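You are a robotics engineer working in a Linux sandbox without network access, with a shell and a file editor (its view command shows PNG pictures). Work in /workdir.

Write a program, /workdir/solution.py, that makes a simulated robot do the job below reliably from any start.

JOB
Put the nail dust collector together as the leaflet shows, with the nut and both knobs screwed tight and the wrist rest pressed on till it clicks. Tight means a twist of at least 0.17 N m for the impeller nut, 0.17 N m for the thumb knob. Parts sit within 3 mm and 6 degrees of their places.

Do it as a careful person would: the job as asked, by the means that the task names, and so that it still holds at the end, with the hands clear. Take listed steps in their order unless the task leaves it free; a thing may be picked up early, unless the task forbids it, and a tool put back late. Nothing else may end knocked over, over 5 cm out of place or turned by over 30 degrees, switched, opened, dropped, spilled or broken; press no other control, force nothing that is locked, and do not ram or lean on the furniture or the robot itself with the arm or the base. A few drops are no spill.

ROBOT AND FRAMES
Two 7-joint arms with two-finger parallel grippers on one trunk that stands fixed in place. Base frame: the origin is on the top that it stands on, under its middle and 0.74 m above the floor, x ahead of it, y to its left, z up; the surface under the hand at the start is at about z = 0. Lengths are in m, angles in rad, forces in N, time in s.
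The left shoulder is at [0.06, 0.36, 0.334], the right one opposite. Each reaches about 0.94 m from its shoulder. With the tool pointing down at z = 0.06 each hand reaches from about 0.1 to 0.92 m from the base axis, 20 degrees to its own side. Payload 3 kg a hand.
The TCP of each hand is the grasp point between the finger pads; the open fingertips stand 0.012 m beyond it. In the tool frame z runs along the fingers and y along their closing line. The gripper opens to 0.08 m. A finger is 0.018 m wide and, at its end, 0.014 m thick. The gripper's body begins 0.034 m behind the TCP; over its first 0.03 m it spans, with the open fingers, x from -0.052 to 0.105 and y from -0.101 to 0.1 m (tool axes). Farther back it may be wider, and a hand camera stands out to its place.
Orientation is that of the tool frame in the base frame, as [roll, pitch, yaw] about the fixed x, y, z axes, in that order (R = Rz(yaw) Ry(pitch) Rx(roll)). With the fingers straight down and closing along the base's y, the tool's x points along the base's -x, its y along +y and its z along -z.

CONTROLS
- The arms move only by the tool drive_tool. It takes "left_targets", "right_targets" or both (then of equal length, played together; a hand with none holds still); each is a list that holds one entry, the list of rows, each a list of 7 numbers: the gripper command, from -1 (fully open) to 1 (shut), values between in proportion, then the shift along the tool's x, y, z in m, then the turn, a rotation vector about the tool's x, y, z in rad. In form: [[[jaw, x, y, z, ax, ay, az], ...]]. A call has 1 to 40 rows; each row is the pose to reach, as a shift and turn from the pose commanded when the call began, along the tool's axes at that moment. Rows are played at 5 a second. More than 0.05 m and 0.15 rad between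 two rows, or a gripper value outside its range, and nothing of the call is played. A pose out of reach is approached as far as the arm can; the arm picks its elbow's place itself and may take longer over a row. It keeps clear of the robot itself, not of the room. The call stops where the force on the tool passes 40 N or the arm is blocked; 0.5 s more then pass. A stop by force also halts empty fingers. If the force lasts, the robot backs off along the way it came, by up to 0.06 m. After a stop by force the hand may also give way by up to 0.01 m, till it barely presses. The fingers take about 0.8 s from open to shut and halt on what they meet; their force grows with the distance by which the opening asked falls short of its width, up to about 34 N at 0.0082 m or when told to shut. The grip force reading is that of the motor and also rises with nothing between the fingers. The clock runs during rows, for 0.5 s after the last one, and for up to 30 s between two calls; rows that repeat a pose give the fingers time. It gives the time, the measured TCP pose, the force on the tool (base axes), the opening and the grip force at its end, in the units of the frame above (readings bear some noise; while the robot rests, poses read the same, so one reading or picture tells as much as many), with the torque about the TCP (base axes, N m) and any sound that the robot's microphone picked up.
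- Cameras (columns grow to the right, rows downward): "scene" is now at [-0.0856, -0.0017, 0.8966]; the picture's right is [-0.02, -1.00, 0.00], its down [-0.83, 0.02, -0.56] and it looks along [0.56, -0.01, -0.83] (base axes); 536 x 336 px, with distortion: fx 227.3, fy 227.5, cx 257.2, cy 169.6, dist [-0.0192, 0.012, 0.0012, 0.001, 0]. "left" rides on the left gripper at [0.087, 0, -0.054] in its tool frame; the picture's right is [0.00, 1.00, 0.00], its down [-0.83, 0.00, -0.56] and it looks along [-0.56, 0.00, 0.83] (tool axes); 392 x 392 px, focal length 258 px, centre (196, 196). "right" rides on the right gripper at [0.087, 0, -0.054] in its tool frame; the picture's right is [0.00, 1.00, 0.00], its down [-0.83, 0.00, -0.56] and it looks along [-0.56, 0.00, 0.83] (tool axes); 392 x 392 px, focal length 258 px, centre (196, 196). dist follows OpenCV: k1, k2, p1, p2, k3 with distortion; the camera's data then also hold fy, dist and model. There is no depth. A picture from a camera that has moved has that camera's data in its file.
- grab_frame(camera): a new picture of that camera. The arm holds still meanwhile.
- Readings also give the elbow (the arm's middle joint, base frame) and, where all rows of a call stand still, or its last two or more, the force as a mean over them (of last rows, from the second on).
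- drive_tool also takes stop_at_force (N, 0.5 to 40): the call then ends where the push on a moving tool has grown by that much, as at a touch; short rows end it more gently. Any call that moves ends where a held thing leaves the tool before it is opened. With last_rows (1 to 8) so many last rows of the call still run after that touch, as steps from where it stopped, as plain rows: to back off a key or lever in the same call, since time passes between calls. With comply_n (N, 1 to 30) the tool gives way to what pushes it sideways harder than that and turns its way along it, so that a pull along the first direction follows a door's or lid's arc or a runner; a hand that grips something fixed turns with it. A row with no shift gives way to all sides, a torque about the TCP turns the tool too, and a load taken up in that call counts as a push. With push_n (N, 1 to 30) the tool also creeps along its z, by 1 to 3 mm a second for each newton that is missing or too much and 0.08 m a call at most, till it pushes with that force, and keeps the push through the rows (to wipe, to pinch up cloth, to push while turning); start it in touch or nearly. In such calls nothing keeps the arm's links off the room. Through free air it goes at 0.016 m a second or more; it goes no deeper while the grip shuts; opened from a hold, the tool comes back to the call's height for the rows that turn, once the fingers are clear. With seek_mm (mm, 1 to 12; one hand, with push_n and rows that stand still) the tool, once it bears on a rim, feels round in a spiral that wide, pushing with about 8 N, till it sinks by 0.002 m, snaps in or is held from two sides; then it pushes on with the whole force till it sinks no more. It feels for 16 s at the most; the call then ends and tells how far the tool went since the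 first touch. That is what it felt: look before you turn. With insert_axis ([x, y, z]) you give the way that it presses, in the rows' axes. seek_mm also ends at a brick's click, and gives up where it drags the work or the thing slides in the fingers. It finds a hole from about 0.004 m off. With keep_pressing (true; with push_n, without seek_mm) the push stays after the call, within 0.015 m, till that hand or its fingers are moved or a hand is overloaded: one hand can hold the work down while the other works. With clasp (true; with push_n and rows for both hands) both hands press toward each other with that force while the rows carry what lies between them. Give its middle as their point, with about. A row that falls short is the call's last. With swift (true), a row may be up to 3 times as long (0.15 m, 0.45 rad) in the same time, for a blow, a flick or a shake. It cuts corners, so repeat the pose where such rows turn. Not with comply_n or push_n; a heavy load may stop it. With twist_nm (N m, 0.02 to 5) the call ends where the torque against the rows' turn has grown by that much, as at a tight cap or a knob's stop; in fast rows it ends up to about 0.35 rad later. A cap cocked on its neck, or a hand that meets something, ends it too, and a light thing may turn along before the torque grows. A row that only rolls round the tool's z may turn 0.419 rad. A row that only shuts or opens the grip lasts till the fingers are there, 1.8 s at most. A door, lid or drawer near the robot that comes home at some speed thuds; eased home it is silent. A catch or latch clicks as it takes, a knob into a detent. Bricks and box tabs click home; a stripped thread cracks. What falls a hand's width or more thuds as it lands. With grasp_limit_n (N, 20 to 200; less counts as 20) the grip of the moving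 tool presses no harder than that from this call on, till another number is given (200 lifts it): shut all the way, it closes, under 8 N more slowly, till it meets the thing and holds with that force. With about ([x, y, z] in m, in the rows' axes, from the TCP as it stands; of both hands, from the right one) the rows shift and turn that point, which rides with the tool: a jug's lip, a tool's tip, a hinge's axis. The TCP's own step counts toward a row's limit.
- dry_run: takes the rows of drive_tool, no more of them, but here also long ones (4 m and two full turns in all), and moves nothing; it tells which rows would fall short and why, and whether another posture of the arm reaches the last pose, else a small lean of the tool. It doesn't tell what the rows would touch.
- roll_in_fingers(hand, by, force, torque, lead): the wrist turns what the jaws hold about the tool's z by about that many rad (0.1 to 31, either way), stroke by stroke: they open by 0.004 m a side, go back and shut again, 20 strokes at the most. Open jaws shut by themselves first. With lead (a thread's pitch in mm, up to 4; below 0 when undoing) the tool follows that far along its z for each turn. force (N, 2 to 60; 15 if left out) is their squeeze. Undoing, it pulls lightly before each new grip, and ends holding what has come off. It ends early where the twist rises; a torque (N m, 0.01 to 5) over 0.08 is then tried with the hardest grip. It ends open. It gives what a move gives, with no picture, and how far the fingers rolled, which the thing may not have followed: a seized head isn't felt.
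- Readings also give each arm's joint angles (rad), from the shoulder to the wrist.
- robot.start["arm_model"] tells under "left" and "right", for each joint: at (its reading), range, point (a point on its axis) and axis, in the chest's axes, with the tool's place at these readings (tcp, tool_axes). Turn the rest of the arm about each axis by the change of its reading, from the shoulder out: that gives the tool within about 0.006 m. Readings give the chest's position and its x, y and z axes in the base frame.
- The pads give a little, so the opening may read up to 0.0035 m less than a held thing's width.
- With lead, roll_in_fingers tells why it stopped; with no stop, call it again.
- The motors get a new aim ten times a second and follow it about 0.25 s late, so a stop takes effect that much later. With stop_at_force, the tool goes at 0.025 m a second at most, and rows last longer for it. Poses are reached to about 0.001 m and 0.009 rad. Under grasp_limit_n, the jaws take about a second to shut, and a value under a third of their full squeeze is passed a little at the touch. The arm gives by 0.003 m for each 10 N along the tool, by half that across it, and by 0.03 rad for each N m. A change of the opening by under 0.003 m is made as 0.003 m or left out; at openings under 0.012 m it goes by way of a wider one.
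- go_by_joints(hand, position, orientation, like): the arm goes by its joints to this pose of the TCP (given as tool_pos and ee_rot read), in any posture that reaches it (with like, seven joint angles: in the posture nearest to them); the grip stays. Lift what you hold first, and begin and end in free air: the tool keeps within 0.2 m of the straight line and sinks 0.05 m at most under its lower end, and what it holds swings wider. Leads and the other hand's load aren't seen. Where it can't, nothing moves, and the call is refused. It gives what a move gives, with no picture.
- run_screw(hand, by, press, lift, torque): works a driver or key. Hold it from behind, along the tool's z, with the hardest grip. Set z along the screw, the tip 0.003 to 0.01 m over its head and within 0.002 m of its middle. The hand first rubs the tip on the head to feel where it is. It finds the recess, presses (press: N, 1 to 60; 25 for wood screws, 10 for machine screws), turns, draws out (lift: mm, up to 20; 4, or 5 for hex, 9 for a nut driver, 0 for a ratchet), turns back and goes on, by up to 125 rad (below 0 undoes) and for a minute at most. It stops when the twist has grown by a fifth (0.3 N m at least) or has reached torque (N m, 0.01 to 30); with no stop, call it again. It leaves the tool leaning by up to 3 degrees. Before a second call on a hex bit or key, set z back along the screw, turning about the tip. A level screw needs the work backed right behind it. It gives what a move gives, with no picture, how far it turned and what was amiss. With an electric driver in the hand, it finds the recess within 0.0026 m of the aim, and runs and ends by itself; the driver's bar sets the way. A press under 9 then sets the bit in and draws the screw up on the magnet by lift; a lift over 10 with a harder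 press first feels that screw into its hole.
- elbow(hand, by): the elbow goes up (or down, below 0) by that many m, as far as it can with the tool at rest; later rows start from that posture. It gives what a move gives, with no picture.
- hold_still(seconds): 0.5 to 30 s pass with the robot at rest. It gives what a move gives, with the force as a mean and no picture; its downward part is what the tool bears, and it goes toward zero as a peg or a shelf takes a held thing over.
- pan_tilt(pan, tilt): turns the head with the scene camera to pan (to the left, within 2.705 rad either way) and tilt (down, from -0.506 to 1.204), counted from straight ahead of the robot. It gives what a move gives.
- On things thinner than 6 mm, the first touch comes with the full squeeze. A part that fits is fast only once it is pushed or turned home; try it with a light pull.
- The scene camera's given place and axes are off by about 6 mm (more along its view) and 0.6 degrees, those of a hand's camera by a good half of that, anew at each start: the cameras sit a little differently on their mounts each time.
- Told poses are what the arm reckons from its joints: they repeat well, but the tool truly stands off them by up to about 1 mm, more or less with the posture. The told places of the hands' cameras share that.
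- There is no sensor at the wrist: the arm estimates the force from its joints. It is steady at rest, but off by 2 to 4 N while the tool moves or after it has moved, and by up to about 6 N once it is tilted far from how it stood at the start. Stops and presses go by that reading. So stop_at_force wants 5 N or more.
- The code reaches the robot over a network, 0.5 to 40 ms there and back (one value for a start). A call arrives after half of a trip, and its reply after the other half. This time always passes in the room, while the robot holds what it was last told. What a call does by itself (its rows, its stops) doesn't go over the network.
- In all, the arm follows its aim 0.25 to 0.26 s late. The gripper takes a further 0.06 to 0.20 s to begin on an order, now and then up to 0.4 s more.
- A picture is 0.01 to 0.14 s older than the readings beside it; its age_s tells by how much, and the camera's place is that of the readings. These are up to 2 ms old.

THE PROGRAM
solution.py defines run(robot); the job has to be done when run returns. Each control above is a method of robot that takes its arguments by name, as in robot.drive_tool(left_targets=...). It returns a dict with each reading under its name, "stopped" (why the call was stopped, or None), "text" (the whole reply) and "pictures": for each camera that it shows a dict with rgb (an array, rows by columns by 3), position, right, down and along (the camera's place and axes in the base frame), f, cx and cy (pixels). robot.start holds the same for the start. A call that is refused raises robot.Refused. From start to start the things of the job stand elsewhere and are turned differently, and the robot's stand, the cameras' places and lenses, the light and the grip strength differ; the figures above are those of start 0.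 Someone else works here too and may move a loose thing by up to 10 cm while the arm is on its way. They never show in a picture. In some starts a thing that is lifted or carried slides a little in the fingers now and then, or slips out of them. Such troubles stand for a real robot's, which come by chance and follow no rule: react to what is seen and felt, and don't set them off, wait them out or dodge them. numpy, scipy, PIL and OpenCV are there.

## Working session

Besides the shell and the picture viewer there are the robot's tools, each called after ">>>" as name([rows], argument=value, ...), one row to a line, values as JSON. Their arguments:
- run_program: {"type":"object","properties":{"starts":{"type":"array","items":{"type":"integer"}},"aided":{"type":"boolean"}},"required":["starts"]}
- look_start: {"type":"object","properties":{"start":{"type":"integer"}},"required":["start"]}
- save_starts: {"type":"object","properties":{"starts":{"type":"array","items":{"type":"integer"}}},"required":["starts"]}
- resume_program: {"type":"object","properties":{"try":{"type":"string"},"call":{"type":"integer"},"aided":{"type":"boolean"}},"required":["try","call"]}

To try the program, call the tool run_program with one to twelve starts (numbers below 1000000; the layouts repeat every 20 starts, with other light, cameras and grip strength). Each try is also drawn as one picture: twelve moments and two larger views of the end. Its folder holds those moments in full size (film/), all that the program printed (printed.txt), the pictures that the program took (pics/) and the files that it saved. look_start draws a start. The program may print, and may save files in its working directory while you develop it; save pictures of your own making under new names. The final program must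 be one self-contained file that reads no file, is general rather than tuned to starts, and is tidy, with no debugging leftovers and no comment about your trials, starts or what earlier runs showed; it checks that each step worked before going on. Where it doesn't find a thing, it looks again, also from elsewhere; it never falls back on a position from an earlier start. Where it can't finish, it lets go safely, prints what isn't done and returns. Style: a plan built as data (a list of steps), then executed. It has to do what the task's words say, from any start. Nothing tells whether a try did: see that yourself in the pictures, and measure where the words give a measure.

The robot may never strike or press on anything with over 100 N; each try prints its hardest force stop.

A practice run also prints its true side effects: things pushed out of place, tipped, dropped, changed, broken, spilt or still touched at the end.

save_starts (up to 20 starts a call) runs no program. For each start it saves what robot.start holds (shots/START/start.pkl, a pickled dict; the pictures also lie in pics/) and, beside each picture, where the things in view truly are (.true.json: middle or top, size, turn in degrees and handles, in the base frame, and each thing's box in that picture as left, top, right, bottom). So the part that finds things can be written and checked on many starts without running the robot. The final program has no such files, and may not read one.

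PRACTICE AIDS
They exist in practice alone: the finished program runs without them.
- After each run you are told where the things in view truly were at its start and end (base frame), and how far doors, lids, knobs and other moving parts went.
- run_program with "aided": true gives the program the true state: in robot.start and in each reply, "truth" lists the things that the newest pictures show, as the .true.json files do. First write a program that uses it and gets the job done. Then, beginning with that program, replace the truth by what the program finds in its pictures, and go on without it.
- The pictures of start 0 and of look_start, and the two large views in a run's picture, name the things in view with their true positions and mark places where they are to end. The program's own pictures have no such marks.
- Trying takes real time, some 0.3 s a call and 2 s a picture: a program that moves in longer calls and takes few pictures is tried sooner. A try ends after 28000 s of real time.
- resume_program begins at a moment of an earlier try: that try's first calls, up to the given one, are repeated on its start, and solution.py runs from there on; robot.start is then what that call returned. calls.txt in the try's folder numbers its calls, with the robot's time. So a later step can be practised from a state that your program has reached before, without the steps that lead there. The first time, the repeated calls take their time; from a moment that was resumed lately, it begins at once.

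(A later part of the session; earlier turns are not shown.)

```bash
cd /workdir && cat src/3_vision.py src/4_arm.py
```

```text
# ---------------------------------------------------------------- pictures

def camera_pose(picture):
    return frame(1000 * np.array(picture['position']),
                 np.column_stack([picture[axis] for axis in ('right', 'down', 'along')]))


class View:
    """A picture from a hand's camera."""

    def __init__(self, picture, arm):
        self.arm, self.told = arm, camera_pose(picture)
        self.held = [Thing(arm.load.kind, arm.pose @ arm.load.pose)] if arm.load else []
        self.rgb = cv2.GaussianBlur(picture['rgb'].astype(np.float32), (0, 0), 0.6)
        self.focal = picture['f']
        self.centre = np.array([picture['cx'], picture['cy']]) - 0.5
        self.free = np.zeros(self.rgb.shape[:2], np.float32)
        self.free[1:-8, 1:-1] = 1
        for solid in finger(round(arm.opening), 1) + finger(round(arm.opening), -1):
            corners = self.project(apply(arm.pose, np.vstack(solid)))
            cv2.fillConvexPoly(self.free, cv2.convexHull(np.int32(corners)), 0)
        self.free = cv2.erode(self.free, np.ones((7, 7)))

    def in_tool_frame(self):
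        view = copy.copy(self)
        view.told, view.held = self.arm.eye, []
        return view

    @property
    def camera(self):
        return self.told @ self.arm.mount

    def project(self, points):
        local = apply(inv(self.camera), points)
        return local[..., :2] / np.maximum(local[..., 2:], 1) * self.focal + self.centre

    def read(self, pixels, image=None):
        """The picture (or an image that goes with it) at a 2-D array of pixel positions."""
        return cv2.remap(self.rgb if image is None else image, np.float32(pixels), None,
                         cv2.INTER_CUBIC)

    def nearest_edges(self, pixels, normals, reach):
        """How far along each normal the nearest clear edge lies, and how clear it is (0 to 1)."""
        steps = np.arange(-reach - 1, reach + 1.01, 0.5)
        line = pixels[:, None] + steps[:, None] * normals[:, None]
        aside = normals[:, None, ::-1] * [-1, 1]
        before, on, after = (np.log(self.read(line + k * aside).clip(0) + 30) for k in (-1, 0, 1))
        profile = (before + on + after) / 3
        across = norm(profile[:, 2:] - profile[:, :-2], axis=2)
        lengthwise = norm(after - before, axis=2)[:, 1:-1] / 2
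        low, middle, high = across[:, :-2], across[:, 1:-1], across[:, 2:]
        peak = (middle > low) & (middle >= high) & (middle > 1.2 * lengthwise[:, 1:-1])
        merit = peak * np.sqrt(middle) * np.exp(-1.4 * (steps[2:-2] / reach) ** 2)
        best = np.arange(len(pixels)), merit.argmax(1)
        bend = np.minimum(low[best] - 2 * middle[best] + high[best], -1e-6)
        offset = steps[2:-2][best[1]] + (0.25 * (low[best] - high[best]) / bend).clip(-0.5, 0.5)
        return offset, peak[best] * np.clip((middle[best] - 0.02) / 0.05, 0, 1)


def spot(kind, view, height, yaws):
    """The likeliest places, with one of these yaws, of a thing that stands at this height.

    The picture is turned into a map of the plane of the kind's pattern, and the pattern is laid
    on the map's edges and colours everywhere.
    """
    cell, size = (2.4, 300) if kind.turns else (1.5, 480)
    corner = view.camera[:2, 3] - cell * size / 2
    grid = corner + cell * np.dstack(np.meshgrid(np.arange(size), np.arange(size)))
    plane = height + kind.pattern[0][0, 2]
    pixels = view.project(np.dstack([grid, np.full((size, size), plane)]))
    rgb, free = view.read(pixels).clip(0), view.read(pixels, view.free) > 0.9
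    light = np.log(rgb + 30)
    slope = cv2.Sobel(light, -1, 1, 0) / 8 + 1j * cv2.Sobel(light, -1, 0, 1) / 8
    edges = free * (slope ** 2).sum(2) / ((abs(slope) ** 2).sum(2) + 0.03 ** 2)
    colour = np.log(cv2.GaussianBlur(rgb, (0, 0), 0.7) + 8)
    tinted = free * np.float32(kind.tint(rgb[..., 1], colour[..., 0] - colour[..., 1],
                                         colour[..., 2] - colour[..., 1]))
    points, directions = Shape([], lines=kind.pattern).along(cell / 2)
    half = int(norm(points[:, :2], axis=1).max() / cell) + 2
    merits = []
    for yaw in yaws:
        stencil, area = np.zeros((2 * half + 1,) * 2, complex), np.zeros((2 * half + 1,) * 2)
        column, row = np.int32(apply(turn(z=yaw), points)[:, :2] / cell + half + 0.5).T
        across = np.exp(1j * yaw) * (directions[:, 1] - 1j * directions[:, 0])
        np.add.at(stencil, (row, column), across ** 2 / len(points))
        ring = apply(turn(z=yaw), kind.pattern[0])[:, :2] / cell + half + 0.5
        cv2.fillConvexPoly(area, np.int32(ring), 1)
        real, imag, fill = (
            cv2.filter2D(np.float32(image), -1, np.float32(kernel), borderType=cv2.BORDER_CONSTANT)
            for image, kernel in ((edges.real, stencil.real), (edges.imag, stencil.imag),
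                                  (tinted, area / area.sum())))
        merits.append((real + imag) * (0.2 + 0.8 * fill))
    merit, best = np.max(merits, 0), np.argmax(merits, 0)
    peaks = np.nonzero((merit == cv2.dilate(merit, np.ones((9, 9)))) & (merit > 0.25))
    return [Thing(kind, shift(*grid[at], height) @ turn(z=yaws[best[at]]), score=merit[at],
                  seen_from=view.camera[:3, 3]) for at in zip(*peaks)]


def spot_all(kind, views, height, yaws):
    """What is spotted in any of the pictures, the likeliest first."""
    return sorted((thing for view in views for thing in spot(kind, view, height, yaws)),
                  key=lambda thing: -thing.score)


def match(thing, view, others, reach):
    """Pair the thing's visible edge points with edges in the picture.

    Gives the points, how far each lies from its edge in pixels, how that changes as the point
    moves, and how clear the edge is.
    """
    camera, shape = view.camera, thing.kind.shape
    eye = camera[:3, 3]
    points, directions = shape.outline(apply(inv(thing.pose), eye), max(1.2, shape.radius / 40))
    points, directions = apply(thing.pose, points), directions @ thing.pose[:3, :3].T
    pixels = view.project(points)
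    seen = view.read(pixels[None].clip(-9, 999), view.free)[0] > 0.9
    for other in [thing, *others, *view.held]:
        seen[seen] = ~other.hides(points[seen], eye)
    points, pixels = points[seen], pixels[seen]
    if not seen.any():
        return points, np.zeros(0), points, np.zeros(0)
    normals = (view.project(points + directions[seen]) - pixels)[:, ::-1] * [1, -1]
    normals /= norm(normals, axis=1, keepdims=True) + 1e-9
    offset, clearness = view.nearest_edges(pixels, normals, reach)
    depth = (points - eye) @ camera[:3, 2]
    slope = np.column_stack([view.focal * normals, -((pixels - view.centre) * normals).sum(1)])
    return points, offset, slope @ camera[:3, :3].T / depth[:, None], clearness


SEEN = 0.5                              # the support from which a fit is trusted
FREE = (50, 50, 50, 1, 1, 1)            # how far a fit may go along and about a thing's axes
UPRIGHT = (50, 50, 50, 0, 0, 1)
STANDING = (50, 50, 0, 0, 0, 1)
COARSE, FINE = (12, 8, 6, 4, 3, 2, 2), (4, 3, 2, 2)     # how far edges are sought, in pixels


def fit(guess, views, others=(), freedom=FREE, reaches=COARSE, calibrate=False):
    """Move a thing till its edges lie on those in the pictures; no reaches only rates it.

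    With calibrate, the mount of the camera that took the pictures is corrected too.
    """
    thing = Thing(guess.kind, guess.pose)
    shape = thing.kind.shape
    others = [other for other in others if norm(other.middle - thing.middle)
              < other.kind.shape.radius + shape.radius + 40]
    scale = np.array([*freedom, *np.repeat([6, 0.012], 3) * calibrate], float)
    scale[5] *= thing.kind.turns > 0
    moved = np.zeros(12)
    for reach in reaches:
        rows, offsets, clear = [], [], []
        for view in views:
            points, offset, slope, clearness = match(thing, view, others, reach)
            axes, camera = thing.pose[:3, :3], view.camera
            rows.append(scale * np.hstack([
                slope @ axes, np.cross(points - thing.middle, slope) @ axes,
                -slope @ camera[:3, :3], -np.cross(points - camera[:3, 3], slope) @ camera[:3, :3]]))
            offsets.append(offset)
            clear.append(clearness)
        rows, offsets, clear = np.vstack(rows), np.concatenate(offsets), np.concatenate(clear)
        step = np.zeros(12)
        for spread in reach * np.array([1, 0.5, 0.3, 0.25, 0.25]):
            weighted = rows.T * clear / (1 + ((offsets - rows @ step) / spread) ** 2) / spread ** 2
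            step = np.linalg.solve(weighted @ rows + 8 * np.eye(12), weighted @ offsets - 8 * moved)
        moved += step
        step *= scale
        thing.pose = (thing.pose @ shift(*shape.middle + step[:3]) @ turn(*step[3:6])
                      @ shift(*-shape.middle))
        if calibrate:
            views[0].arm.mount = views[0].arm.mount @ shift(*step[6:9]) @ turn(*step[9:])
    borne_out = []
    for view in views:
        _, offset, slope, clearness = match(thing, view, others, 2)
        borne_out.append(clearness * np.exp(-offset ** 2 / (1 + (0.5 * norm(slope, axis=1)) ** 2)))
    borne_out = np.concatenate(borne_out)
    thing.support = borne_out.sum() / (len(borne_out) + 10)
    thing.score = (borne_out - 0.35).sum()
    return thing


def best_fit(guesses, *args, **kwargs):
    return max((fit(guess, *args, **kwargs) for guess in guesses), key=lambda thing: thing.score)


def polished(thing, views, others):
    """Fit again from a little off, for as long as that finds something better."""
    nudges = [shift(z=rise) @ turn(0.07 * np.cos(way), 0.07 * np.sin(way))
              for way, rise in zip(around(12), itertools.cycle((0, 3, -3)))]
    while True:
        guesses = [Thing(thing.kind, thing.pose @ nudge) for nudge in nudges]
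        better = best_fit(guesses, views, others, reaches=COARSE[2:])
        if better.score < thing.score + 10:
            return thing
        thing = better


def levelled(thing, views, others):
    """The thing as standing level, unless the pictures speak against that."""
    middle = thing.kind.shape.middle
    guess = Thing(thing.kind, level(thing.pose @ shift(*middle)) @ shift(*-middle))
    upright = fit(guess, views, others, UPRIGHT, FINE)
    return upright if tilt(thing.pose) < 0.2 and upright.support > thing.support - 0.07 else thing


def shade(thing, views, others):
    """How bright the darker parts of a thing are beside the pictures as a whole."""
    shades = []
    for view in views:
        points = match(thing, view, others, 2)[0]
        if len(points) > 20:
            inside = view.project(thing.middle + 0.7 * (points - thing.middle))
            shades.append(np.percentile(view.read(inside[None])[..., 1], 30)
                          / np.median(view.rgb[..., 1]))
    return min(shades, default=1.0)


# ---------------------------------------------------------------- the arms

DOWN = turn(y=np.pi)            # the tool points down, its camera on the side of the frame's -x
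TOUCH = 7                       # N; a push that has grown by this much is a touch


class Arm:
    """One arm: where it is, what it holds, and how it moves."""

    def __init__(self, robot, side):
        self.robot, self.side, self.sign = robot, side, 1 if side == 'left' else -1
        model = robot.start['arm_model'][side]
        self.shoulder = 1000 * (np.array(model['point'][0]) + robot.start['chest position'])
        self.roll_range = model['range'][6]
        self.jaw = -1.0
        self.load = None            # the Thing in the fingers, in the tool frame
        self.width = 0.0            # the opening at which it was gripped
        self.home = None            # the pose of the tool at which it can be put back
        self.lost_at = None         # where a load last slipped out
        self.sounds = []            # what was heard while it moved
        self.mount = np.eye(4)      # from the camera's told pose to its true one
        self.note(robot.start)
        self.aim = self.pose        # the pose last commanded
        self.eyes = [inv(self.pose) @ camera_pose(robot.start['pictures'][side])]

    @property
    def eye(self):
        """The camera's told pose in the tool frame."""
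        mean = np.mean(self.eyes, axis=0)
        return frame(mean[:3, 3], mean[:3, :3])

    def note(self, reply):
        """Take in the readings of a reply."""
        position, angles, opening, elbow, self.force, self.moment = (
            np.array(reply[f'{self.side}_{name}'])
            for name in ('tool_pos', 'ee_rot', 'gripper_width', 'elbow', 'ft_force', 'moment'))
        self.pose = frame(1000 * position, Rotation.from_euler('xyz', angles).as_matrix())
        self.opening, self.elbow = 1000 * float(opening), 1000 * elbow
        self.sounds += [line for line in reply['text'].splitlines() if line.startswith('heard')]
        if reply['stopped']:
            self.aim = self.pose
        if self.load and self.opening < 0.4 * self.width:
            name, self.load, self.lost_at = self.load.kind.name, None, self.pose[:3, 3]
            raise Setback(f'the {name} slipped out of the fingers')
        return reply

    def order(self, control, **arguments):
        """Call a control that moves this arm; gives its reply."""
        try:
            return getattr(self.robot, control)(**arguments)
        except self.robot.Refused as refusal:
            raise Setback(f'the {self.side} arm refused: {refusal}') from refusal

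    def look(self):
        picture = self.robot.grab_frame(camera=self.side)['pictures'][self.side]
        self.eyes.append(inv(self.pose) @ camera_pose(picture))
        return View(picture, self)

    def check_load(self):
        """See how far the load has slid out of the fingers; gives the picture."""
        view, load = self.look(), self.load
        views = [view.in_tool_frame()]
        guesses = [Thing(load.kind, shift(z=slide) @ load.pose) for slide in np.arange(-3, 10, 0.5)]
        slid = best_fit(guesses, views, reaches=())
        if not load.kind.stem:
            sagged = best_fit(guesses[::4], views, freedom=(2, 0, 5, 0, 0.2, 0))
            slid = sagged if sagged.support > slid.support + 0.2 else slid
        if slid.support > SEEN:
            self.load = slid
        return view

    def posture(self, pose):
        """About where wrist and elbow lie for a pose of the tool, and the last joint's angle."""
        wrist = hub = apply(pose, [0, 0, -207])
        for _ in range(2):
            reach = wrist - self.shoulder
            ahead, length = unit(reach), norm(reach)
            along = min((327 ** 2 - 393 ** 2 + length ** 2) / (2 * length), 327)
            elbow = (self.shoulder + along * ahead
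                     + np.sqrt(max(327 ** 2 - along ** 2, 0)) * unit([0, 0, 1] - ahead[2] * ahead))
            back = unit((elbow - hub) @ pose[:3, :2])
            wrist = hub + 88 * pose[:3, :2] @ back
        lowest = np.mean(self.roll_range) - np.pi
        return wrist, elbow, (self.sign * np.arctan2(back[1], back[0]) - lowest) % (2 * np.pi) + lowest

    def roll(self, pose):
        return self.posture(pose)[2]

    def reaches(self, pose):
        wrist, _, roll = self.posture(pose)
        return (self.roll_range[0] + 0.45 < roll < self.roll_range[1] - 0.45
                and norm(wrist - self.shoulder) < 705)

    def path(self, start, goal, step):
        """Poses on a line from start to goal, rolling the way that the last joint allows."""
        change = inv(start) @ goal
        lean, roll = rotvec(swing(change)), heading(change)
        allowed = self.sign * (self.roll(start) - self.roll(goal))
        roll += 2 * np.pi * round((allowed - roll) / (2 * np.pi))
        count = 1 + int(max(norm(change[:3, 3]) / step, (norm(lean) + abs(roll)) / 0.14))
        return [start @ shift(*part * change[:3, 3]) @ turn(*part * lean) @ turn(z=part * roll)
                for part in np.arange(1, count + 1) / count]

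    def drive(self, poses, **options):
        """One call that plays these poses; gives its reply."""
        rows = [[self.jaw, *(change[:3, 3] / 1000).tolist(), *rotvec(change).tolist()]
                for change in inv(self.aim) @ np.array(poses)]
        reply = self.order('drive_tool', **{self.side + '_targets': [rows]}, **options)
        self.aim = poses[-1]
        return self.note(reply)

    def move(self, goal):
        """Go through free air and come to rest."""
        poses = self.path(self.aim, goal, 40) + [goal]
        for first in range(0, len(poses), 20):
            reply = self.drive(poses[first:first + 20])
            if reply['stopped']:
                raise Setback(f"the {self.side} arm was stopped: {reply['stopped']}")
        miss = inv(goal) @ self.pose
        if norm(miss[:3, 3]) > 2 or norm(rotvec(miss)) > 0.02:
            self.aim = self.pose
        if norm(miss[:3, 3]) > 12 or norm(rotvec(miss)) > 0.12:
            raise Setback(f'the {self.side} arm fell short of its goal')

    def back_off(self):
        """Lift the tool off whatever it may be touching."""
        if self.pose[2, 3] < 130:
            self.drive([shift(z=rise) @ self.aim for rise in (20, 40, 40)])
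            self.aim = self.pose

    def raise_elbow(self):
        """Bring the elbow back to the top of its circle if it has wandered off."""
        highest = self.posture(self.pose)[1]
        if norm(highest - self.elbow) > 90:
            rise = float(highest[2] - self.elbow[2]) / 1000
            self.note(self.order('elbow', hand=self.side, by=max(rise, 0.01)))

    def feel(self, goal, step=2.0):
        """Go slowly toward a pose; gives whether the tool touched something."""
        poses = self.path(self.aim, goal, step)
        return any(self.drive(poses[first:first + 40], stop_at_force=TOUCH)['stopped']
                   for first in range(0, len(poses), 40))

    def creep(self, goal, way, gaps=(9, 5, 2, 0)):
        """Come to a pose along a direction, closing in on that line; gives whether it touched."""
        trim = np.eye(4)
        for gap in gaps:
            target = shift(*-gap * np.array(way)) @ goal
            if self.feel(target @ trim, step=4):
                return True
            miss = inv(self.pose) @ target
            trim = trim @ shift(*0.7 * miss[:2, 3]) @ turn(*0.5 * rotvec(miss))
        return False

    def open_to(self, opening):
        self.load, self.jaw = None, float(np.clip(1 - opening / 40, -1, 1))
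        self.drive([self.aim] * 2)

    def shut(self):
        self.jaw = 1.0
        self.drive([self.aim] * 2)

    def roll_in_fingers(self, width, **arguments):
        """Turn a thing of this width stroke by stroke; gives whether its twist ended that."""
        reply = self.note(self.order('roll_in_fingers', hand=self.side, **arguments))
        self.aim, self.jaw = self.pose, float(np.clip(1 - self.opening / 40, -1, 1))
        if self.opening < width - 3:
            self.open_to(width + 12)
            raise Setback('the fingers found nothing to turn')
        return 'rose to the torque' in reply['text']
```

```bash
cd /workdir && sed -n 1,330p src/5_job.py
```

```text
# ---------------------------------------------------------------- the bench

STATIONS = [                    # where the cameras look down from: first, and when looking again
    [('left', 550, 290), ('right', 520, -60), ('right', 550, -350)],
    [('left', 440, 420), ('left', 620, 140), ('right', 620, -180), ('right', 440, -480)],
    [('left', 620, 430), ('left', 450, 130), ('right', 450, -170), ('right', 620, -500)]]


class Bench:
    """What stands where, and how the arms look at it and move about in it."""

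    def __init__(self, robot):
        self.arms = {side: Arm(robot, side) for side in ('left', 'right')}
        self.housing = self.leaflet = None
        self.loose = []             # Things that were spotted on the table in the last survey
        self.doubtful = []          # and what else might be a part, there or on the housing
        self.fitted = []            # Things that are assembled, in the housing's frame
        self.dice = np.random.default_rng(0)

    def things(self, but=None):
        """Everything that is known, less what lies at the place of the given thing."""
        fixed = [thing for thing in (self.housing, self.leaflet) if thing]
        loose = [thing for thing in self.loose if but is None or but.distance(thing.middle) > 8]
        return fixed + loose + self.assembled()

    def assembled(self):
        return [Thing(part.kind, self.housing.pose @ part.pose) for part in self.fitted]

    def over_housing(self, thing):
        return bool(self.housing.distance([*thing.middle[:2], 8]) < 0)

    def other(self, arm):
        return self.arms['left' if arm.side == 'right' else 'right']

    def arm_for(self, point):
        """Gives the arm nearest to a point, with the other one out of its way."""
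        arm = min(self.arms.values(), key=lambda arm: norm(arm.shoulder - point))
        self.park(self.other(arm))
        return arm

    # -- moving about

    def clearance(self, arm, pose, things, opening=None):
        """About how far the arm stays from table and things: as it is, or empty at this opening."""
        bodies = [Thing(hand(round(opening or arm.opening)), pose)]
        if arm.load and not opening:
            bodies.append(Thing(arm.load.kind, pose @ arm.load.pose))
        forearm = np.linspace(*arm.posture(pose)[:2], 8)
        lowest = min(apply(body.pose, body.kind.shape.points)[:, 2].min() for body in bodies)
        return min(lowest + 1, *[thing.distance(forearm).min() - 70 for thing in things],
                   *[body.gap(thing) for body in bodies for thing in things], 25)

    def choose(self, arm, options, things):
        """Of (cost, tool pose, opening, note), the pose and note with the best room for its cost."""
        best, best_worth = None, -np.inf
        for cost, pose, opening, note in sorted(options, key=lambda option: option[0]):
            if 8 - cost <= best_worth:
                break
            room = 8 if arm.reaches(pose) else 0
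            for back in (0, 15, 40):
                if room > 1.5:
                    room = min(room, self.clearance(arm, pose @ shift(z=-back), things, opening))
            if room > 1.5 and room - cost > best_worth:
                best, best_worth = (pose, note), room - cost
        return best

    def travel(self, arm, goal, but=None):
        """Go to a pose in free air by the lowest way that is clear."""
        things, start = self.things(but), arm.aim
        needed = min(12, *[self.clearance(arm, pose, things) - 1 for pose in (start, goal)])
        ways = [(0, 0)] * int(norm(goal[:2, 3] - start[:2, 3]) < 30)
        for height, out in ways + [(80, 0), (125, 0), (170, 0), (230, 0), (260, 80), (340, 80)]:
            stops = [start, *[shift(out, 0, max(height - pose[2, 3], 0)) @ pose
                              for pose in (start, goal)], goal]
            legs = [leg for leg in zip(stops, stops[1:]) if not np.allclose(*leg, atol=1e-3)]
            if all(self.clearance(arm, pose, things) >= needed
                   for leg in legs for pose in arm.path(*leg, 20)):
                for _, stop in legs:
                    arm.move(stop)
                    arm.raise_elbow()
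                return
        raise Setback(f'there is no clear way for the {arm.side} arm')

    def park(self, arm):
        self.travel(arm, shift(470, arm.sign * 470, 330) @ DOWN)

    # -- looking

    def survey(self, stations, kinds):
        """Look at the whole table from above; find housing, leaflet and parts of these kinds."""
        views = []
        for side, group in itertools.groupby(stations, key=lambda station: station[0]):
            arm = self.arms[side]
            if self.housing:
                self.park(self.other(arm))
            arm.open_to(80)
            for _, x, y in group:
                camera = frame([x, y, 440], np.array([[0, 1, 0], [1, 0, 0], [0, 0, -1]]))
                self.travel(arm, camera @ inv(arm.eye))
                views.append(arm.look())
            self.park(arm)
        self.housing = self.standing(HOUSING, views, around(90), self.housing)
        self.leaflet = self.standing(LEAFLET, views, np.linspace(0.85, 2.3, 30), self.leaflet)
        self.spot_parts(views, kinds)
        return views

    def standing(self, kind, views, yaws, known):
        """The housing or the leaflet as the pictures show it, or else as it was last seen."""
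        guesses = spot_all(kind, views, 0, yaws)[:3] + [known] * bool(known)
        others = [thing for thing in self.things() if thing.kind is not kind]
        found = best_fit(guesses, views, others, STANDING, COARSE[2:]) if guesses else None
        if found and found.support > 0.8 * SEEN:
            return found
        if known is None:
            raise Setback(f'the {kind.name} is not to be seen')
        return known

    def spot_parts(self, views, kinds):
        """Note where parts of these kinds seem to lie, on the table or astray on the housing."""
        self.loose, self.doubtful = [], []
        for kind, stray in itertools.product(dict.fromkeys(kinds), (False, True)):
            found, count = [], kinds.count(kind)
            screens = [self.leaflet] if stray else [self.leaflet, self.housing]
            yaws = around(72)[:36] if kind.turns else [0.0]
            for thing in spot_all(kind, views, DECK - 10 if stray else 3, yaws):
                if (self.over_housing(thing) == stray and len(found) < 2 * count
                        and not any(other.covers(thing) for other in found + self.loose)
                        and not any(screen.hides(thing.middle[None], thing.seen_from)[0]
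                                    for screen in screens)):
                    found.append(thing)
            sure = 0 if stray else count
            self.loose += found[:sure]
            self.doubtful += found[sure:]

    def look_round(self, arm, point, height, but=None):
        """Three pictures of a point from as many sides, with the tool upright over it."""
        things, phase = self.things(but), self.dice.uniform(0, 0.26)
        for rise in (0, 25, 50, 100):
            ring = [shift(*point) @ shift(z=height + rise) @ turn(z=phase + yaw) @ DOWN
                    for yaw in around(24)]
            ring = [pose for pose in ring if arm.reaches(pose)
                    and self.clearance(arm, pose, things) > 10
                    and not any(thing.hides([point + [0, 0, 6]], (pose @ arm.eye)[:3, 3])[0]
                                for thing in (self.housing, self.leaflet))]
            if len(ring) >= 7:
                break
        else:
            return []
        ring.sort(key=arm.roll, reverse=bool(arm.roll(arm.aim) > np.mean(arm.roll_range)))
        views = []
        for sixth in (1, 3, 5):
            self.travel(arm, ring[len(ring) * sixth // 6], but)
            views.append(arm.look())
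        return views

    def measure_housing(self, views, extra=(), calibrate=False):
        if not views:
            raise Setback('there is no room for a close look at the housing')
        others = [thing for thing in self.things() if thing is not self.housing] + list(extra)
        on_table = Thing(HOUSING, shift(z=-self.housing.pose[2, 3]) @ self.housing.pose)
        housing = fit(on_table, views, others, STANDING, calibrate=calibrate)
        if min(housing.support, 1.3 * fit(housing, views[-1:], others, reaches=()).support) < SEEN:
            raise Setback('the housing is not where it was')
        self.housing = housing

    def calibrate(self, arm):
        """Find how the camera sits on the hand, from pictures of the housing."""
        arm.mount = np.eye(4)
        over = apply(self.housing.pose, [0, -15, DECK])
        views = self.look_round(arm, over, 130) + self.look_round(arm, over, 60)
        for _ in range(2):
            self.measure_housing(views, calibrate=True)
        self.park(arm)

    def identify(self, guess, views):
        """Gives the loose part that close pictures show where something was spotted, or None."""
        others = self.things(but=guess)
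        kinds = (NUT, KNOB) if guess.kind is SMALL else (guess.kind,)
        for askew in (False, True):
            if not askew and self.over_housing(guess) and guess.seen_from is not None:
                continue
            found = [best_fit(resting_poses(guess, kind, askew), views, others) for kind in kinds]
            part = max(found, key=lambda thing: thing.score)
            if guess.kind is SMALL:
                kind = KNOB if shade(part, views, others) < 0.4 else NUT
                part = best_fit([way for thing in found for way in both_ways_up(thing, kind)],
                                views, others, reaches=COARSE[2:])
            part = levelled(polished(part, views, others), views, others)
            if part.support > SEEN and all(norm(other.middle - part.middle) > 10 for other in
                                           self.assembled() if other.kind is part.kind):
                return part
        return None


# ---------------------------------------------------------------- handling the parts

PLAY = 12                       # how much wider than a part the fingers open to go round it
LEANS = np.radians([0, 15, -15, 30, -30, 45, -45, 60, -60, 75, -75, 90])
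SHELVES = [(0, PEG_Y, DECK), (75, -86, DECK), (-75, -86, DECK)]     # level places on the housing


def grip_pose(kind, lean=0.0, bank=0.0, along=0.0, by_stem=False):
    """The tool's pose in a part's frame, with the fingers as deep on it as they may go."""
    reach, width = kind.stem if by_stem else kind.grip
    depth = 8 * abs(np.cos(lean)) + 9 * abs(np.sin(lean)) + (width + PLAY) / 2 * abs(bank)
    pads = shift(along, 0, reach - depth) if by_stem else shift(along, 0, reach + depth) @ DOWN
    return pads @ turn(y=lean) @ turn(x=bank) @ shift(z=-4)


def spins(kind):
    return [turn(z=angle) for angle in around(kind.turns or 24)]


class Handler(Bench):
    """Finding the parts and getting them into the fingers, upright and in line."""

    def __init__(self, robot):
        super().__init__(robot)
        self.steps = []             # the steps that remain, the one in hand first
        self.judged = []            # where close looks were taken, and the kind that each showed
        self.vacated = []           # level places on the table from which parts were taken
        self.sighted_by = None      # the arm that measured the housing since the last survey

    def survey_for_parts(self, stations):
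        """Survey the table for the parts that are still to be fitted, the large ones first."""
        kinds, self.sighted_by = [step.kind for step in self.steps], None
        return self.survey(stations, [kind for kind in kinds if not kind.stem]
                           + [SMALL for kind in kinds if kind.stem])

    def sight(self, arm):
        """Measure the housing round the seat that is to be filled; gives the pictures."""
        step = self.steps[0]
        over = apply(self.housing.pose, [*step.seat[:2], step.entry + 20])
        views = self.look_round(arm, over, 45 + 0.3 * step.kind.shape.radius)
        self.measure_housing(views, [Thing(step.kind, self.housing.pose @ shift(*step.seat))])
        self.sighted_by = arm
        return views

    def promise(self, guess, kind, views):
        """How likely it is that something spotted is a part of this kind."""
        worth = min(guess.score, 0.65) - 0.35 * self.over_housing(guess)
        for arm in self.arms.values():
            if arm.lost_at is not None:
                worth += 0.6 * np.exp(-(norm(arm.lost_at[:2] - guess.middle[:2]) / 80) ** 2)
        verdicts = [seen for at, seen in self.judged if norm(at[:2] - guess.middle[:2]) < 12]
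        if verdicts:
            return worth + (1 if verdicts[-1] is kind else -1)
        if kind.stem:
            lightness = np.clip(shade(guess, views, []) - 0.52, -0.2, 0.2)
            worth += 0.6 * (lightness if kind is NUT else -lightness)
        return worth

    def find(self, kind, hint=None):
        """Gives the arm to use, a part of this kind and close pictures of it."""
        for stations in [None] * bool(hint) + STATIONS:
            guesses = [hint]
            if stations:
                views = self.survey_for_parts(stations)
                guesses = [thing for thing in self.loose + self.doubtful
                           if thing.kind is (SMALL if kind.stem else kind)]
                guesses.sort(key=lambda thing: -self.promise(thing, kind, views))
            for guess in guesses[:5]:
                arm = self.arm_for(guess.middle)
                if self.sighted_by is not arm:
                    self.sight(arm)
                height = 60 + 0.3 * guess.kind.shape.radius
                close = self.look_round(arm, guess.middle, height, but=guess)
                part = self.identify(guess, close) if close else None
                self.judged.append((guess.middle, part and part.kind))
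                if part and part.kind is kind:
                    return arm, part, close
        raise Setback(f'the {kind.name} is not to be found')

    def placings(self, arm, load, place, opening):
        """The ways to hold a load at a place, as options for choose."""
        for spin in spins(load.kind):
            pose = place @ spin @ inv(load.pose)
            yield 0.5 * abs(arm.roll(pose) - np.mean(arm.roll_range)), pose, opening, place

    def shelving(self, arm, load):
        """The tool's pose and the place for standing a nut or knob on the housing, or None."""
        for shelf in SHELVES:
            options = self.placings(arm, load, self.housing.pose @ shift(*shelf),
                                    load.kind.grip[1] + PLAY)
            choice = self.choose(arm, options, self.things())
            if choice:
                return choice

    def grasps(self, arm, part):
        """The ways to take a part, as options for choose; each notes turn, grip and width."""
        kind = part.kind
        if not kind.stem:
            ways = itertools.product([False], [0], (0, 0.2, -0.2) if kind.turns else [0],
                                     set(np.linspace(-1, 1, 5) * kind.slack))
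        else:
            ways = [(by_stem, lean, 0, 0) for by_stem in (False, True) for lean in LEANS
                    if lean >= 0 or not by_stem]
        for by_stem, lean, bank, along in ways:
            grip = grip_pose(kind, lean, bank, along, by_stem)
            width = (kind.stem if by_stem else kind.grip)[1]
            poses = [(spin, part.pose @ spin @ grip) for spin in spins(kind)]
            poses = [(spin, pose) for spin, pose in poses if tilt(pose @ DOWN) < 0.85]
            if poses and (by_stem or abs(lean) < 0.3 or self.shelving(arm, Thing(kind, inv(grip)))):
                for spin, pose in poses:
                    cost = (4 * tilt(pose @ DOWN) + 3 * abs(pose[2, 1]) + 15 * abs(bank)
                            + 0.06 * abs(along) + 0.2 * abs(arm.roll(pose) - arm.roll(arm.aim))
                            + (12 if by_stem else 3 * (lean != 0) + 4 * abs(lean)))
                    yield cost, pose, width + PLAY, (spin, grip, width)

    def pick(self, arm, part, views, pose, spin, grip, width):
        """Take a part up with one of its grasps."""
        kind, others, upright = part.kind, self.things(but=part), tilt(part.pose) < 1e-3
        arm.open_to(width + PLAY + 30)
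        self.travel(arm, pose @ shift(z=-40), but=part)
        last = arm.look()
        part = fit(part, [*views, last], others, UPRIGHT if upright else FREE, FINE)
        if fit(part, [last], others, reaches=()).support < 0.6 * SEEN:
            raise Setback(f'the {kind.name} is not where it was')
        self.reach_round(arm, part, part.pose @ spin @ grip, width + PLAY)
        self.grasp(arm, Thing(kind, part.pose @ spin), grip, width)
        if upright and not self.over_housing(part):
            self.vacated.append(part.pose[:3, 3])
        self.lift(arm, part)

    def reach_round(self, arm, part, pose, opening):
        """Bring the open fingers round a part from just above it."""
        arm.open_to(opening)
        if arm.creep(pose, pose[:3, 2], gaps=(20, 9, 4, 0)):
```

```bash
cd /workdir && sed -n 331,660p src/5_job.py
```

```text
            if norm(arm.pose[:3, 3] - pose[:3, 3]) > 5:
                raise Setback(f'the fingers met something on their way to the {part.kind.name}')
            arm.move(arm.aim @ shift(z=-1.5))

    def lift(self, arm, part):
        arm.home, arm.lost_at = arm.pose, None
        self.loose = [thing for thing in self.loose if part.distance(thing.middle) > 8]
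        arm.move(shift(z=30) @ arm.aim)

    def move_clear(self, arm, part):
        """Take a hemmed-in nut or knob anyhow and lay it in the open; gives it as it lies there."""
        heights = apply(part.pose, part.kind.shape.points)[:, 2]
        foot = shift(*part.middle[:2], heights.min()) @ turn(z=heading(self.housing.pose))
        options = []
        for spin, lean, aside, tips in itertools.product(
                spins(part.kind), LEANS[:7], (0, 4, -4), np.arange(3, np.ptp(heights) - 7, 4)):
            pads = shift(aside, 0, tips + 8 * np.cos(lean) + 9 * abs(np.sin(lean)))
            grip = spin @ pads @ DOWN @ turn(y=lean) @ shift(z=-4)
            options.append((2 * abs(lean) + (abs(aside) + tips) / 4, foot @ grip, 46, grip))
        choice = self.choose(arm, options, self.things(but=part))
        if choice is None:
            raise Setback(f'there is no room to grip the {part.kind.name}')
        pose, grip = choice
        options = [(norm(place - part.middle) / 100
                    - min(self.housing.distance(place + [0, 0, 10]), 130) / 10,
                    shift(*place) @ spin @ grip, 46, shift(*place))
                   for place in self.vacated for spin in spins(part.kind)]
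        choice = self.choose(arm, options, self.things(but=part))
        if choice is None:
            raise Setback(f'there is no room to lay the {part.kind.name} down')
        self.travel(arm, pose @ shift(z=-45), but=part)
        self.reach_round(arm, part, pose, 46)
        arm.shut()
        if arm.opening < 8:
            raise Setback(f'the {part.kind.name} is not where it was')
        arm.load, arm.width = Thing(part.kind, inv(arm.pose) @ part.pose), arm.opening
        self.lift(arm, part)
        arm.home, place = choice
        self.put_down(arm)
        return Thing(SMALL, place)

    def grasp(self, arm, part, grip, width):
        """Shut the fingers on a part and reckon how it lies between them."""
        arm.shut()
        if abs(arm.opening - (width - 1)) > 2.5:
            arm.open_to(width + PLAY)
            raise Setback(f'the fingers did not close on the {part.kind.name} as they should')
        held, pads = inv(arm.pose) @ part.pose, grip[:3, 3]
        x, _, z = apply(held, pads)
        pitch = np.arctan2(held[0, 2], held[2, 2])
        arm.load = Thing(part.kind, shift(x, 0, z) @ turn(y=pitch) @ shift(*-pads))
        arm.width = arm.opening

    def put_down(self, arm):
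        """Lower the load at its home till it stands, and let go."""
        self.travel(arm, shift(z=30) @ arm.home)
        arm.feel(shift(z=-12) @ arm.home)
        arm.move(shift(z=0.5) @ arm.aim)
        arm.open_to(arm.opening + PLAY)
        arm.move(arm.aim @ shift(z=-40))

    def hand_over(self, giver):
        """Pass a nut or knob that is held by its foot to the other hand; gives that arm."""
        taker, kind = self.other(giver), giver.load.kind
        place = shift(560, 0, 200) @ turn(x=-taker.sign * np.pi / 2)
        options = [(cost + 2 * tilt(pose @ DOWN) + 2 * (1 - pose[2, 0]), pose, *rest)
                   for cost, pose, *rest in self.placings(giver, giver.load, place, giver.opening)]
        choice = self.choose(giver, options, self.things())
        if choice is None:
            raise Setback(f'there is no room to hand the {kind.name} over')
        self.travel(giver, choice[0])
        giver.check_load()
        part, width, options = giver.pose @ giver.load.pose, kind.grip[1], []
        for spin, lean in itertools.product(spins(kind), LEANS[:5]):
            grip = grip_pose(kind, lean)
            pose = part @ spin @ grip @ shift(z=-1.5)
            cost = abs(lean) + 0.3 * abs(taker.roll(pose) - np.mean(taker.roll_range))
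            options.append((cost, pose, width + 1.5 * PLAY, (spin, grip)))
        giving_hand = Thing(hand(round(giver.opening)), giver.pose)
        choice = self.choose(taker, options, self.things() + [giving_hand])
        if choice is None:
            raise Setback(f'there is no room to take the {kind.name} over')
        pose, (spin, grip) = choice
        taker.open_to(width + 1.5 * PLAY)
        self.travel(taker, pose @ shift(z=-120))
        try:
            taker.move(pose @ shift(z=-30))
            if taker.creep(pose, pose[:3, 2]) and norm(taker.pose[:3, 3] - pose[:3, 3]) > 3:
                raise Setback(f'the hands met while passing the {kind.name}')
            self.grasp(taker, Thing(kind, part @ spin), grip, width)
        except Setback:
            taker.move(pose @ shift(z=-120))
            self.park(taker)
            raise
        taker.home = None
        giver.open_to(giver.opening + 2 * PLAY)
        giver.move(shift(*-100 * part[:3, 2]) @ giver.aim)
        self.park(giver)
        return taker

    def stand_up(self, arm):
        """Stand the nut or knob that an arm holds on the housing; gives it as it stands."""
        choice = self.shelving(arm, arm.load)
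        if choice is None:
            raise Setback(f'there is no room to stand the {arm.load.kind.name} up')
        arm.home, place = choice
        self.put_down(arm)
        return Thing(SMALL, place)

    def fetch(self, kind):
        """Gives the arm that holds a part of this kind ready to go on."""
        hint = None
        for _ in range(4):
            arm, part, views = self.find(kind, hint)
            choice = self.choose(arm, self.grasps(arm, part), self.things(but=part))
            if choice is None and not kind.stem:
                raise Setback(f'there is no room to grip the {kind.name}')
            if choice is None:
                hint = self.move_clear(arm, part)
                continue
            pose, (spin, grip, width) = choice
            self.pick(arm, part, views, pose, spin, grip, width)
            if not kind.stem or (tilt(part.pose) < 1e-3 and np.allclose(grip, grip_pose(kind))):
                return arm
            by_stem = grip[2, 2] > -1e-3
            hint = self.stand_up(self.hand_over(arm) if by_stem else arm)
        raise Setback(f'the {kind.name} will not stand upright')

    def let_go(self):
        """Put down whatever is held, and take the hands out of the way."""
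        for arm in sorted(self.arms.values(), key=lambda arm: arm.load is not None):
            for _ in range(3):
                try:
                    arm.back_off()
                    if arm.load and arm.home is None:
                        self.stand_up(arm)
                    elif arm.load:
                        self.put_down(arm)
                    self.park(arm)
                    break
                except Setback as setback:
                    print(f'while letting go: {setback}')


# ---------------------------------------------------------------- fitting the parts

class Assembly(Handler):
    """Setting the parts on their seats, making them fast and checking them."""

    def __init__(self, robot):
        super().__init__(robot)
        self.calibrated = False
        self.outlooks = itertools.cycle(STATIONS)
        self.offered = False        # whether the part of the step in hand has been over its seat

    def insert(self, arm, step):
        """Set the load on its seat and let go; gives the part as it then stands."""
        kind, depth, self.offered = step.kind, step.entry - step.rests, True
        place = self.housing.pose @ shift(*step.seat[:2], step.rests + 2)
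        options = self.placings(arm, arm.load, place, arm.opening + 8)
        choice = self.choose(arm, options, self.things())
        if choice is None:
            raise Setback(f'there is no room to set the {kind.name} on its seat')
        seat = inv(self.housing.pose) @ shift(z=-2) @ choice[0] @ arm.load.pose

        def holding(x=0.0, y=0.0, z=0.0):
            """The pose of the tool that has the load this far off its seat."""
            return shift(x, y, z) @ self.housing.pose @ seat @ inv(arm.load.pose)

        def off_seat():
            return arm.pose[:3, 3] - holding()[:3, 3]

        self.travel(arm, holding(z=depth + 20))
        view = arm.check_load()
        if fit(self.housing, [view], self.assembled(), reaches=()).support < 0.7 * SEEN:
            self.sight(arm)
            self.travel(arm, holding(z=depth + 20))
        offsets = np.mgrid[-3:3.1:0.2, -3:3.1:0.2].reshape(2, -1).T
        chances, gaps = np.exp(-norm(offsets, axis=1) ** 2 / 2), (10, 6, 3, 1, 0)
        sunk = min(depth / 2, 5)
        for _ in range(24):
            touched = (arm.creep(holding(*offsets[chances.argmax()], depth + 1.5), (0, 0, -1), gaps)
                       or arm.feel(shift(z=-9 - off_seat()[2]) @ arm.aim, step=1.5))
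            if off_seat()[2] > sunk:
                arm.check_load()
            *aside, height = off_seat()
            if not touched or height < -4:
                raise Setback(f'the {kind.name} missed its seat')
            if height <= sunk:
                part = Thing(kind, arm.pose @ arm.load.pose)
                arm.open_to(arm.opening + 8)
                return part
            chances *= 1 - 0.85 * np.exp(-(norm(offsets - aside, axis=1) / 0.65) ** 4)
            arm.move(shift(z=max(depth + 4.5 - height, 7)) @ arm.aim)
            gaps = (2, 1, 0)
        raise Setback(f'the {kind.name} does not find its seat')

    def look_at_seat(self, arm, step):
        """Gives the step's part if it is seen to have entered its seat, else None."""
        kind = step.kind
        arm.back_off()
        arm.open_to(80)
        views, others = self.sight(arm), self.things()
        guesses = [Thing(kind, self.housing.pose @ shift(*step.seat[:2], height))
                   for height in (step.seat[2], step.rests, step.entry)]
        if kind.stem:
            guesses = [way for guess in guesses for way in both_ways_up(guess, kind)]
        part = best_fit(guesses, views, others, reaches=COARSE[1:])
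        part = levelled(polished(part, views, others), views, others)
        off = inv(self.housing.pose @ shift(*step.seat)) @ part.pose
        in_line = (norm(apply(off, kind.shape.middle)[:2]) < 2.5 and tilt(off) < 0.1
                   and abs(heading(off)) * (kind.turns > 0) < 0.08)
        entered = step.seat[2] - 3 < part.pose[2, 3] < step.rests + 2
        return part if part.support > 0.9 * SEEN and in_line and entered else None

    def carry_out(self, step):
        """Do a step, going on from wherever it has come to."""
        if not self.calibrated:
            self.survey_for_parts(next(self.outlooks))
            for arm in self.arms.values():
                self.calibrate(arm)
            self.calibrated = True
        part = None
        if self.offered:
            self.survey_for_parts(STATIONS[0])
            arm = self.arm_for(apply(self.housing.pose, step.seat))
            part = self.look_at_seat(arm, step)
        if part is None:
            arm = self.fetch(step.kind)
            part = self.insert(arm, step)
        if step.fasten:
            step.fasten(self, arm, step, part)
        part = self.look_at_seat(arm, step)
        if part is None or part.pose[2, 3] > step.seat[2] + 2:
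            raise Setback(f'the {step.kind.name} does not sit as it should')
        self.fitted.append(Thing(step.kind, shift(*step.seat)))

    def begin(self, steps):
        """Make ready for the first of the steps that remain."""
        self.steps, self.offered = steps, False
        for arm in self.arms.values():
            arm.lost_at, arm.sounds = None, []


PITCH = 1.0                     # of the threads
TIGHT, FIRM = 0.2, 0.4          # N m; the twist that shows a screw is tight, and the most it gets


def screw_tight(job, arm, step, part):
    """Turn a nut or knob down till the wrist feels it tight, and then give it a firm stroke."""
    kind, width = step.kind, step.kind.grip[1]

    def grip_at(xy, height):
        upright = shift(*xy, max(height, step.seat[2] + 0.5)) @ turn(z=heading(arm.aim @ DOWN))
        return upright @ grip_pose(kind)

    pose = grip_at(apply(part.pose, [0, 0, 5])[:2], part.pose[2, 3])
    if norm(arm.pose[:3, 3] - pose[:3, 3]) > 15:
        arm.open_to(width + PLAY)
        job.travel(arm, shift(z=30) @ pose)
    if arm.creep(pose, (0, 0, -1), gaps=(0,)) and arm.pose[2, 3] > pose[2, 3] + 3:
        raise Setback(f'the fingers met something on their way to the {kind.name}')
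    for turned in np.arange(0, 60, 12):
        if arm.roll_in_fingers(width, by=12, force=15, torque=TIGHT, lead=PITCH):
            arm.roll_in_fingers(width, by=1, force=60, torque=FIRM)
            return
        arm.move(grip_at(arm.aim[:2, 3], part.pose[2, 3] - PITCH * (turned + 12) / (2 * np.pi)))
    raise Setback(f'the {kind.name} does not get tight')


def press_home(job, arm, step, part):
    """Press on a part with shut fingers, harder and harder, till it clicks."""
    for along in (0, 35, -35):
        arm.back_off()
        arm.shut()
        top = job.housing.pose @ shift(*step.seat) @ shift(along, 0, 2 * step.kind.shape.middle[2])
        pose = min((top @ spin @ DOWN @ shift(z=-12) for spin in spins(step.kind)),
                   key=lambda pose: abs(arm.roll(pose) - np.mean(arm.roll_range)))
        job.travel(arm, shift(z=18) @ pose)
        if not arm.feel(shift(z=-5) @ pose):
            raise Setback(f'the {step.kind.name} is not where it was')
        for force in (14, 20, 25, 30):
            arm.drive([arm.aim] * 8, push_n=force)
            if any(word in sound for sound in arm.sounds for word in ('snap', 'click')):
                return
    raise Setback(f'the {step.kind.name} does not click')


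# ---------------------------------------------------------------- the plan

@dataclass
class Step:
    name: str
    kind: Kind
    seat: tuple                 # where the part belongs, in the housing's frame
    entry: float                # the height at which it meets the rim of its seat
    rests: float                # the height at which it is let go, before it is made fast
    fasten: Optional[Callable] = None


PLAN = [
    Step('impeller on the shaft', IMPELLER, (0, 0, 16), entry=47, rests=16),
    Step('impeller nut tight', NUT, (0, 0, 36), entry=47, rests=42, fasten=screw_tight),
    Step('filter in its pocket', FILTER, (0, 0, 54), entry=60, rests=54),
    Step('grille over the studs', GRILLE, (0, 0, 60), entry=75, rests=60),
    Step('first knob tight', KNOB, (STUD, 0, 64), entry=75, rests=70, fasten=screw_tight),
    Step('second knob tight', KNOB, (-STUD, 0, 64), entry=75, rests=70, fasten=screw_tight),
    Step('wrist rest clicked on', REST, (0, PEG_Y, 60), entry=68, rests=62.5, fasten=press_home),
]
TRIES = 8


def run(robot):
    job = Assembly(robot)
    for number, step in enumerate(PLAN):
        job.begin(PLAN[number:])
        for _ in range(TRIES):
            try:
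                job.carry_out(step)
                break
            except Setback as setback:
                print(f'{step.name}: {setback}')
                job.let_go()
        else:
            print('Not done: ' + ', '.join(step.name for step in PLAN[number:]))
            return
    job.let_go()
    print('The dust collector is put together.')
```

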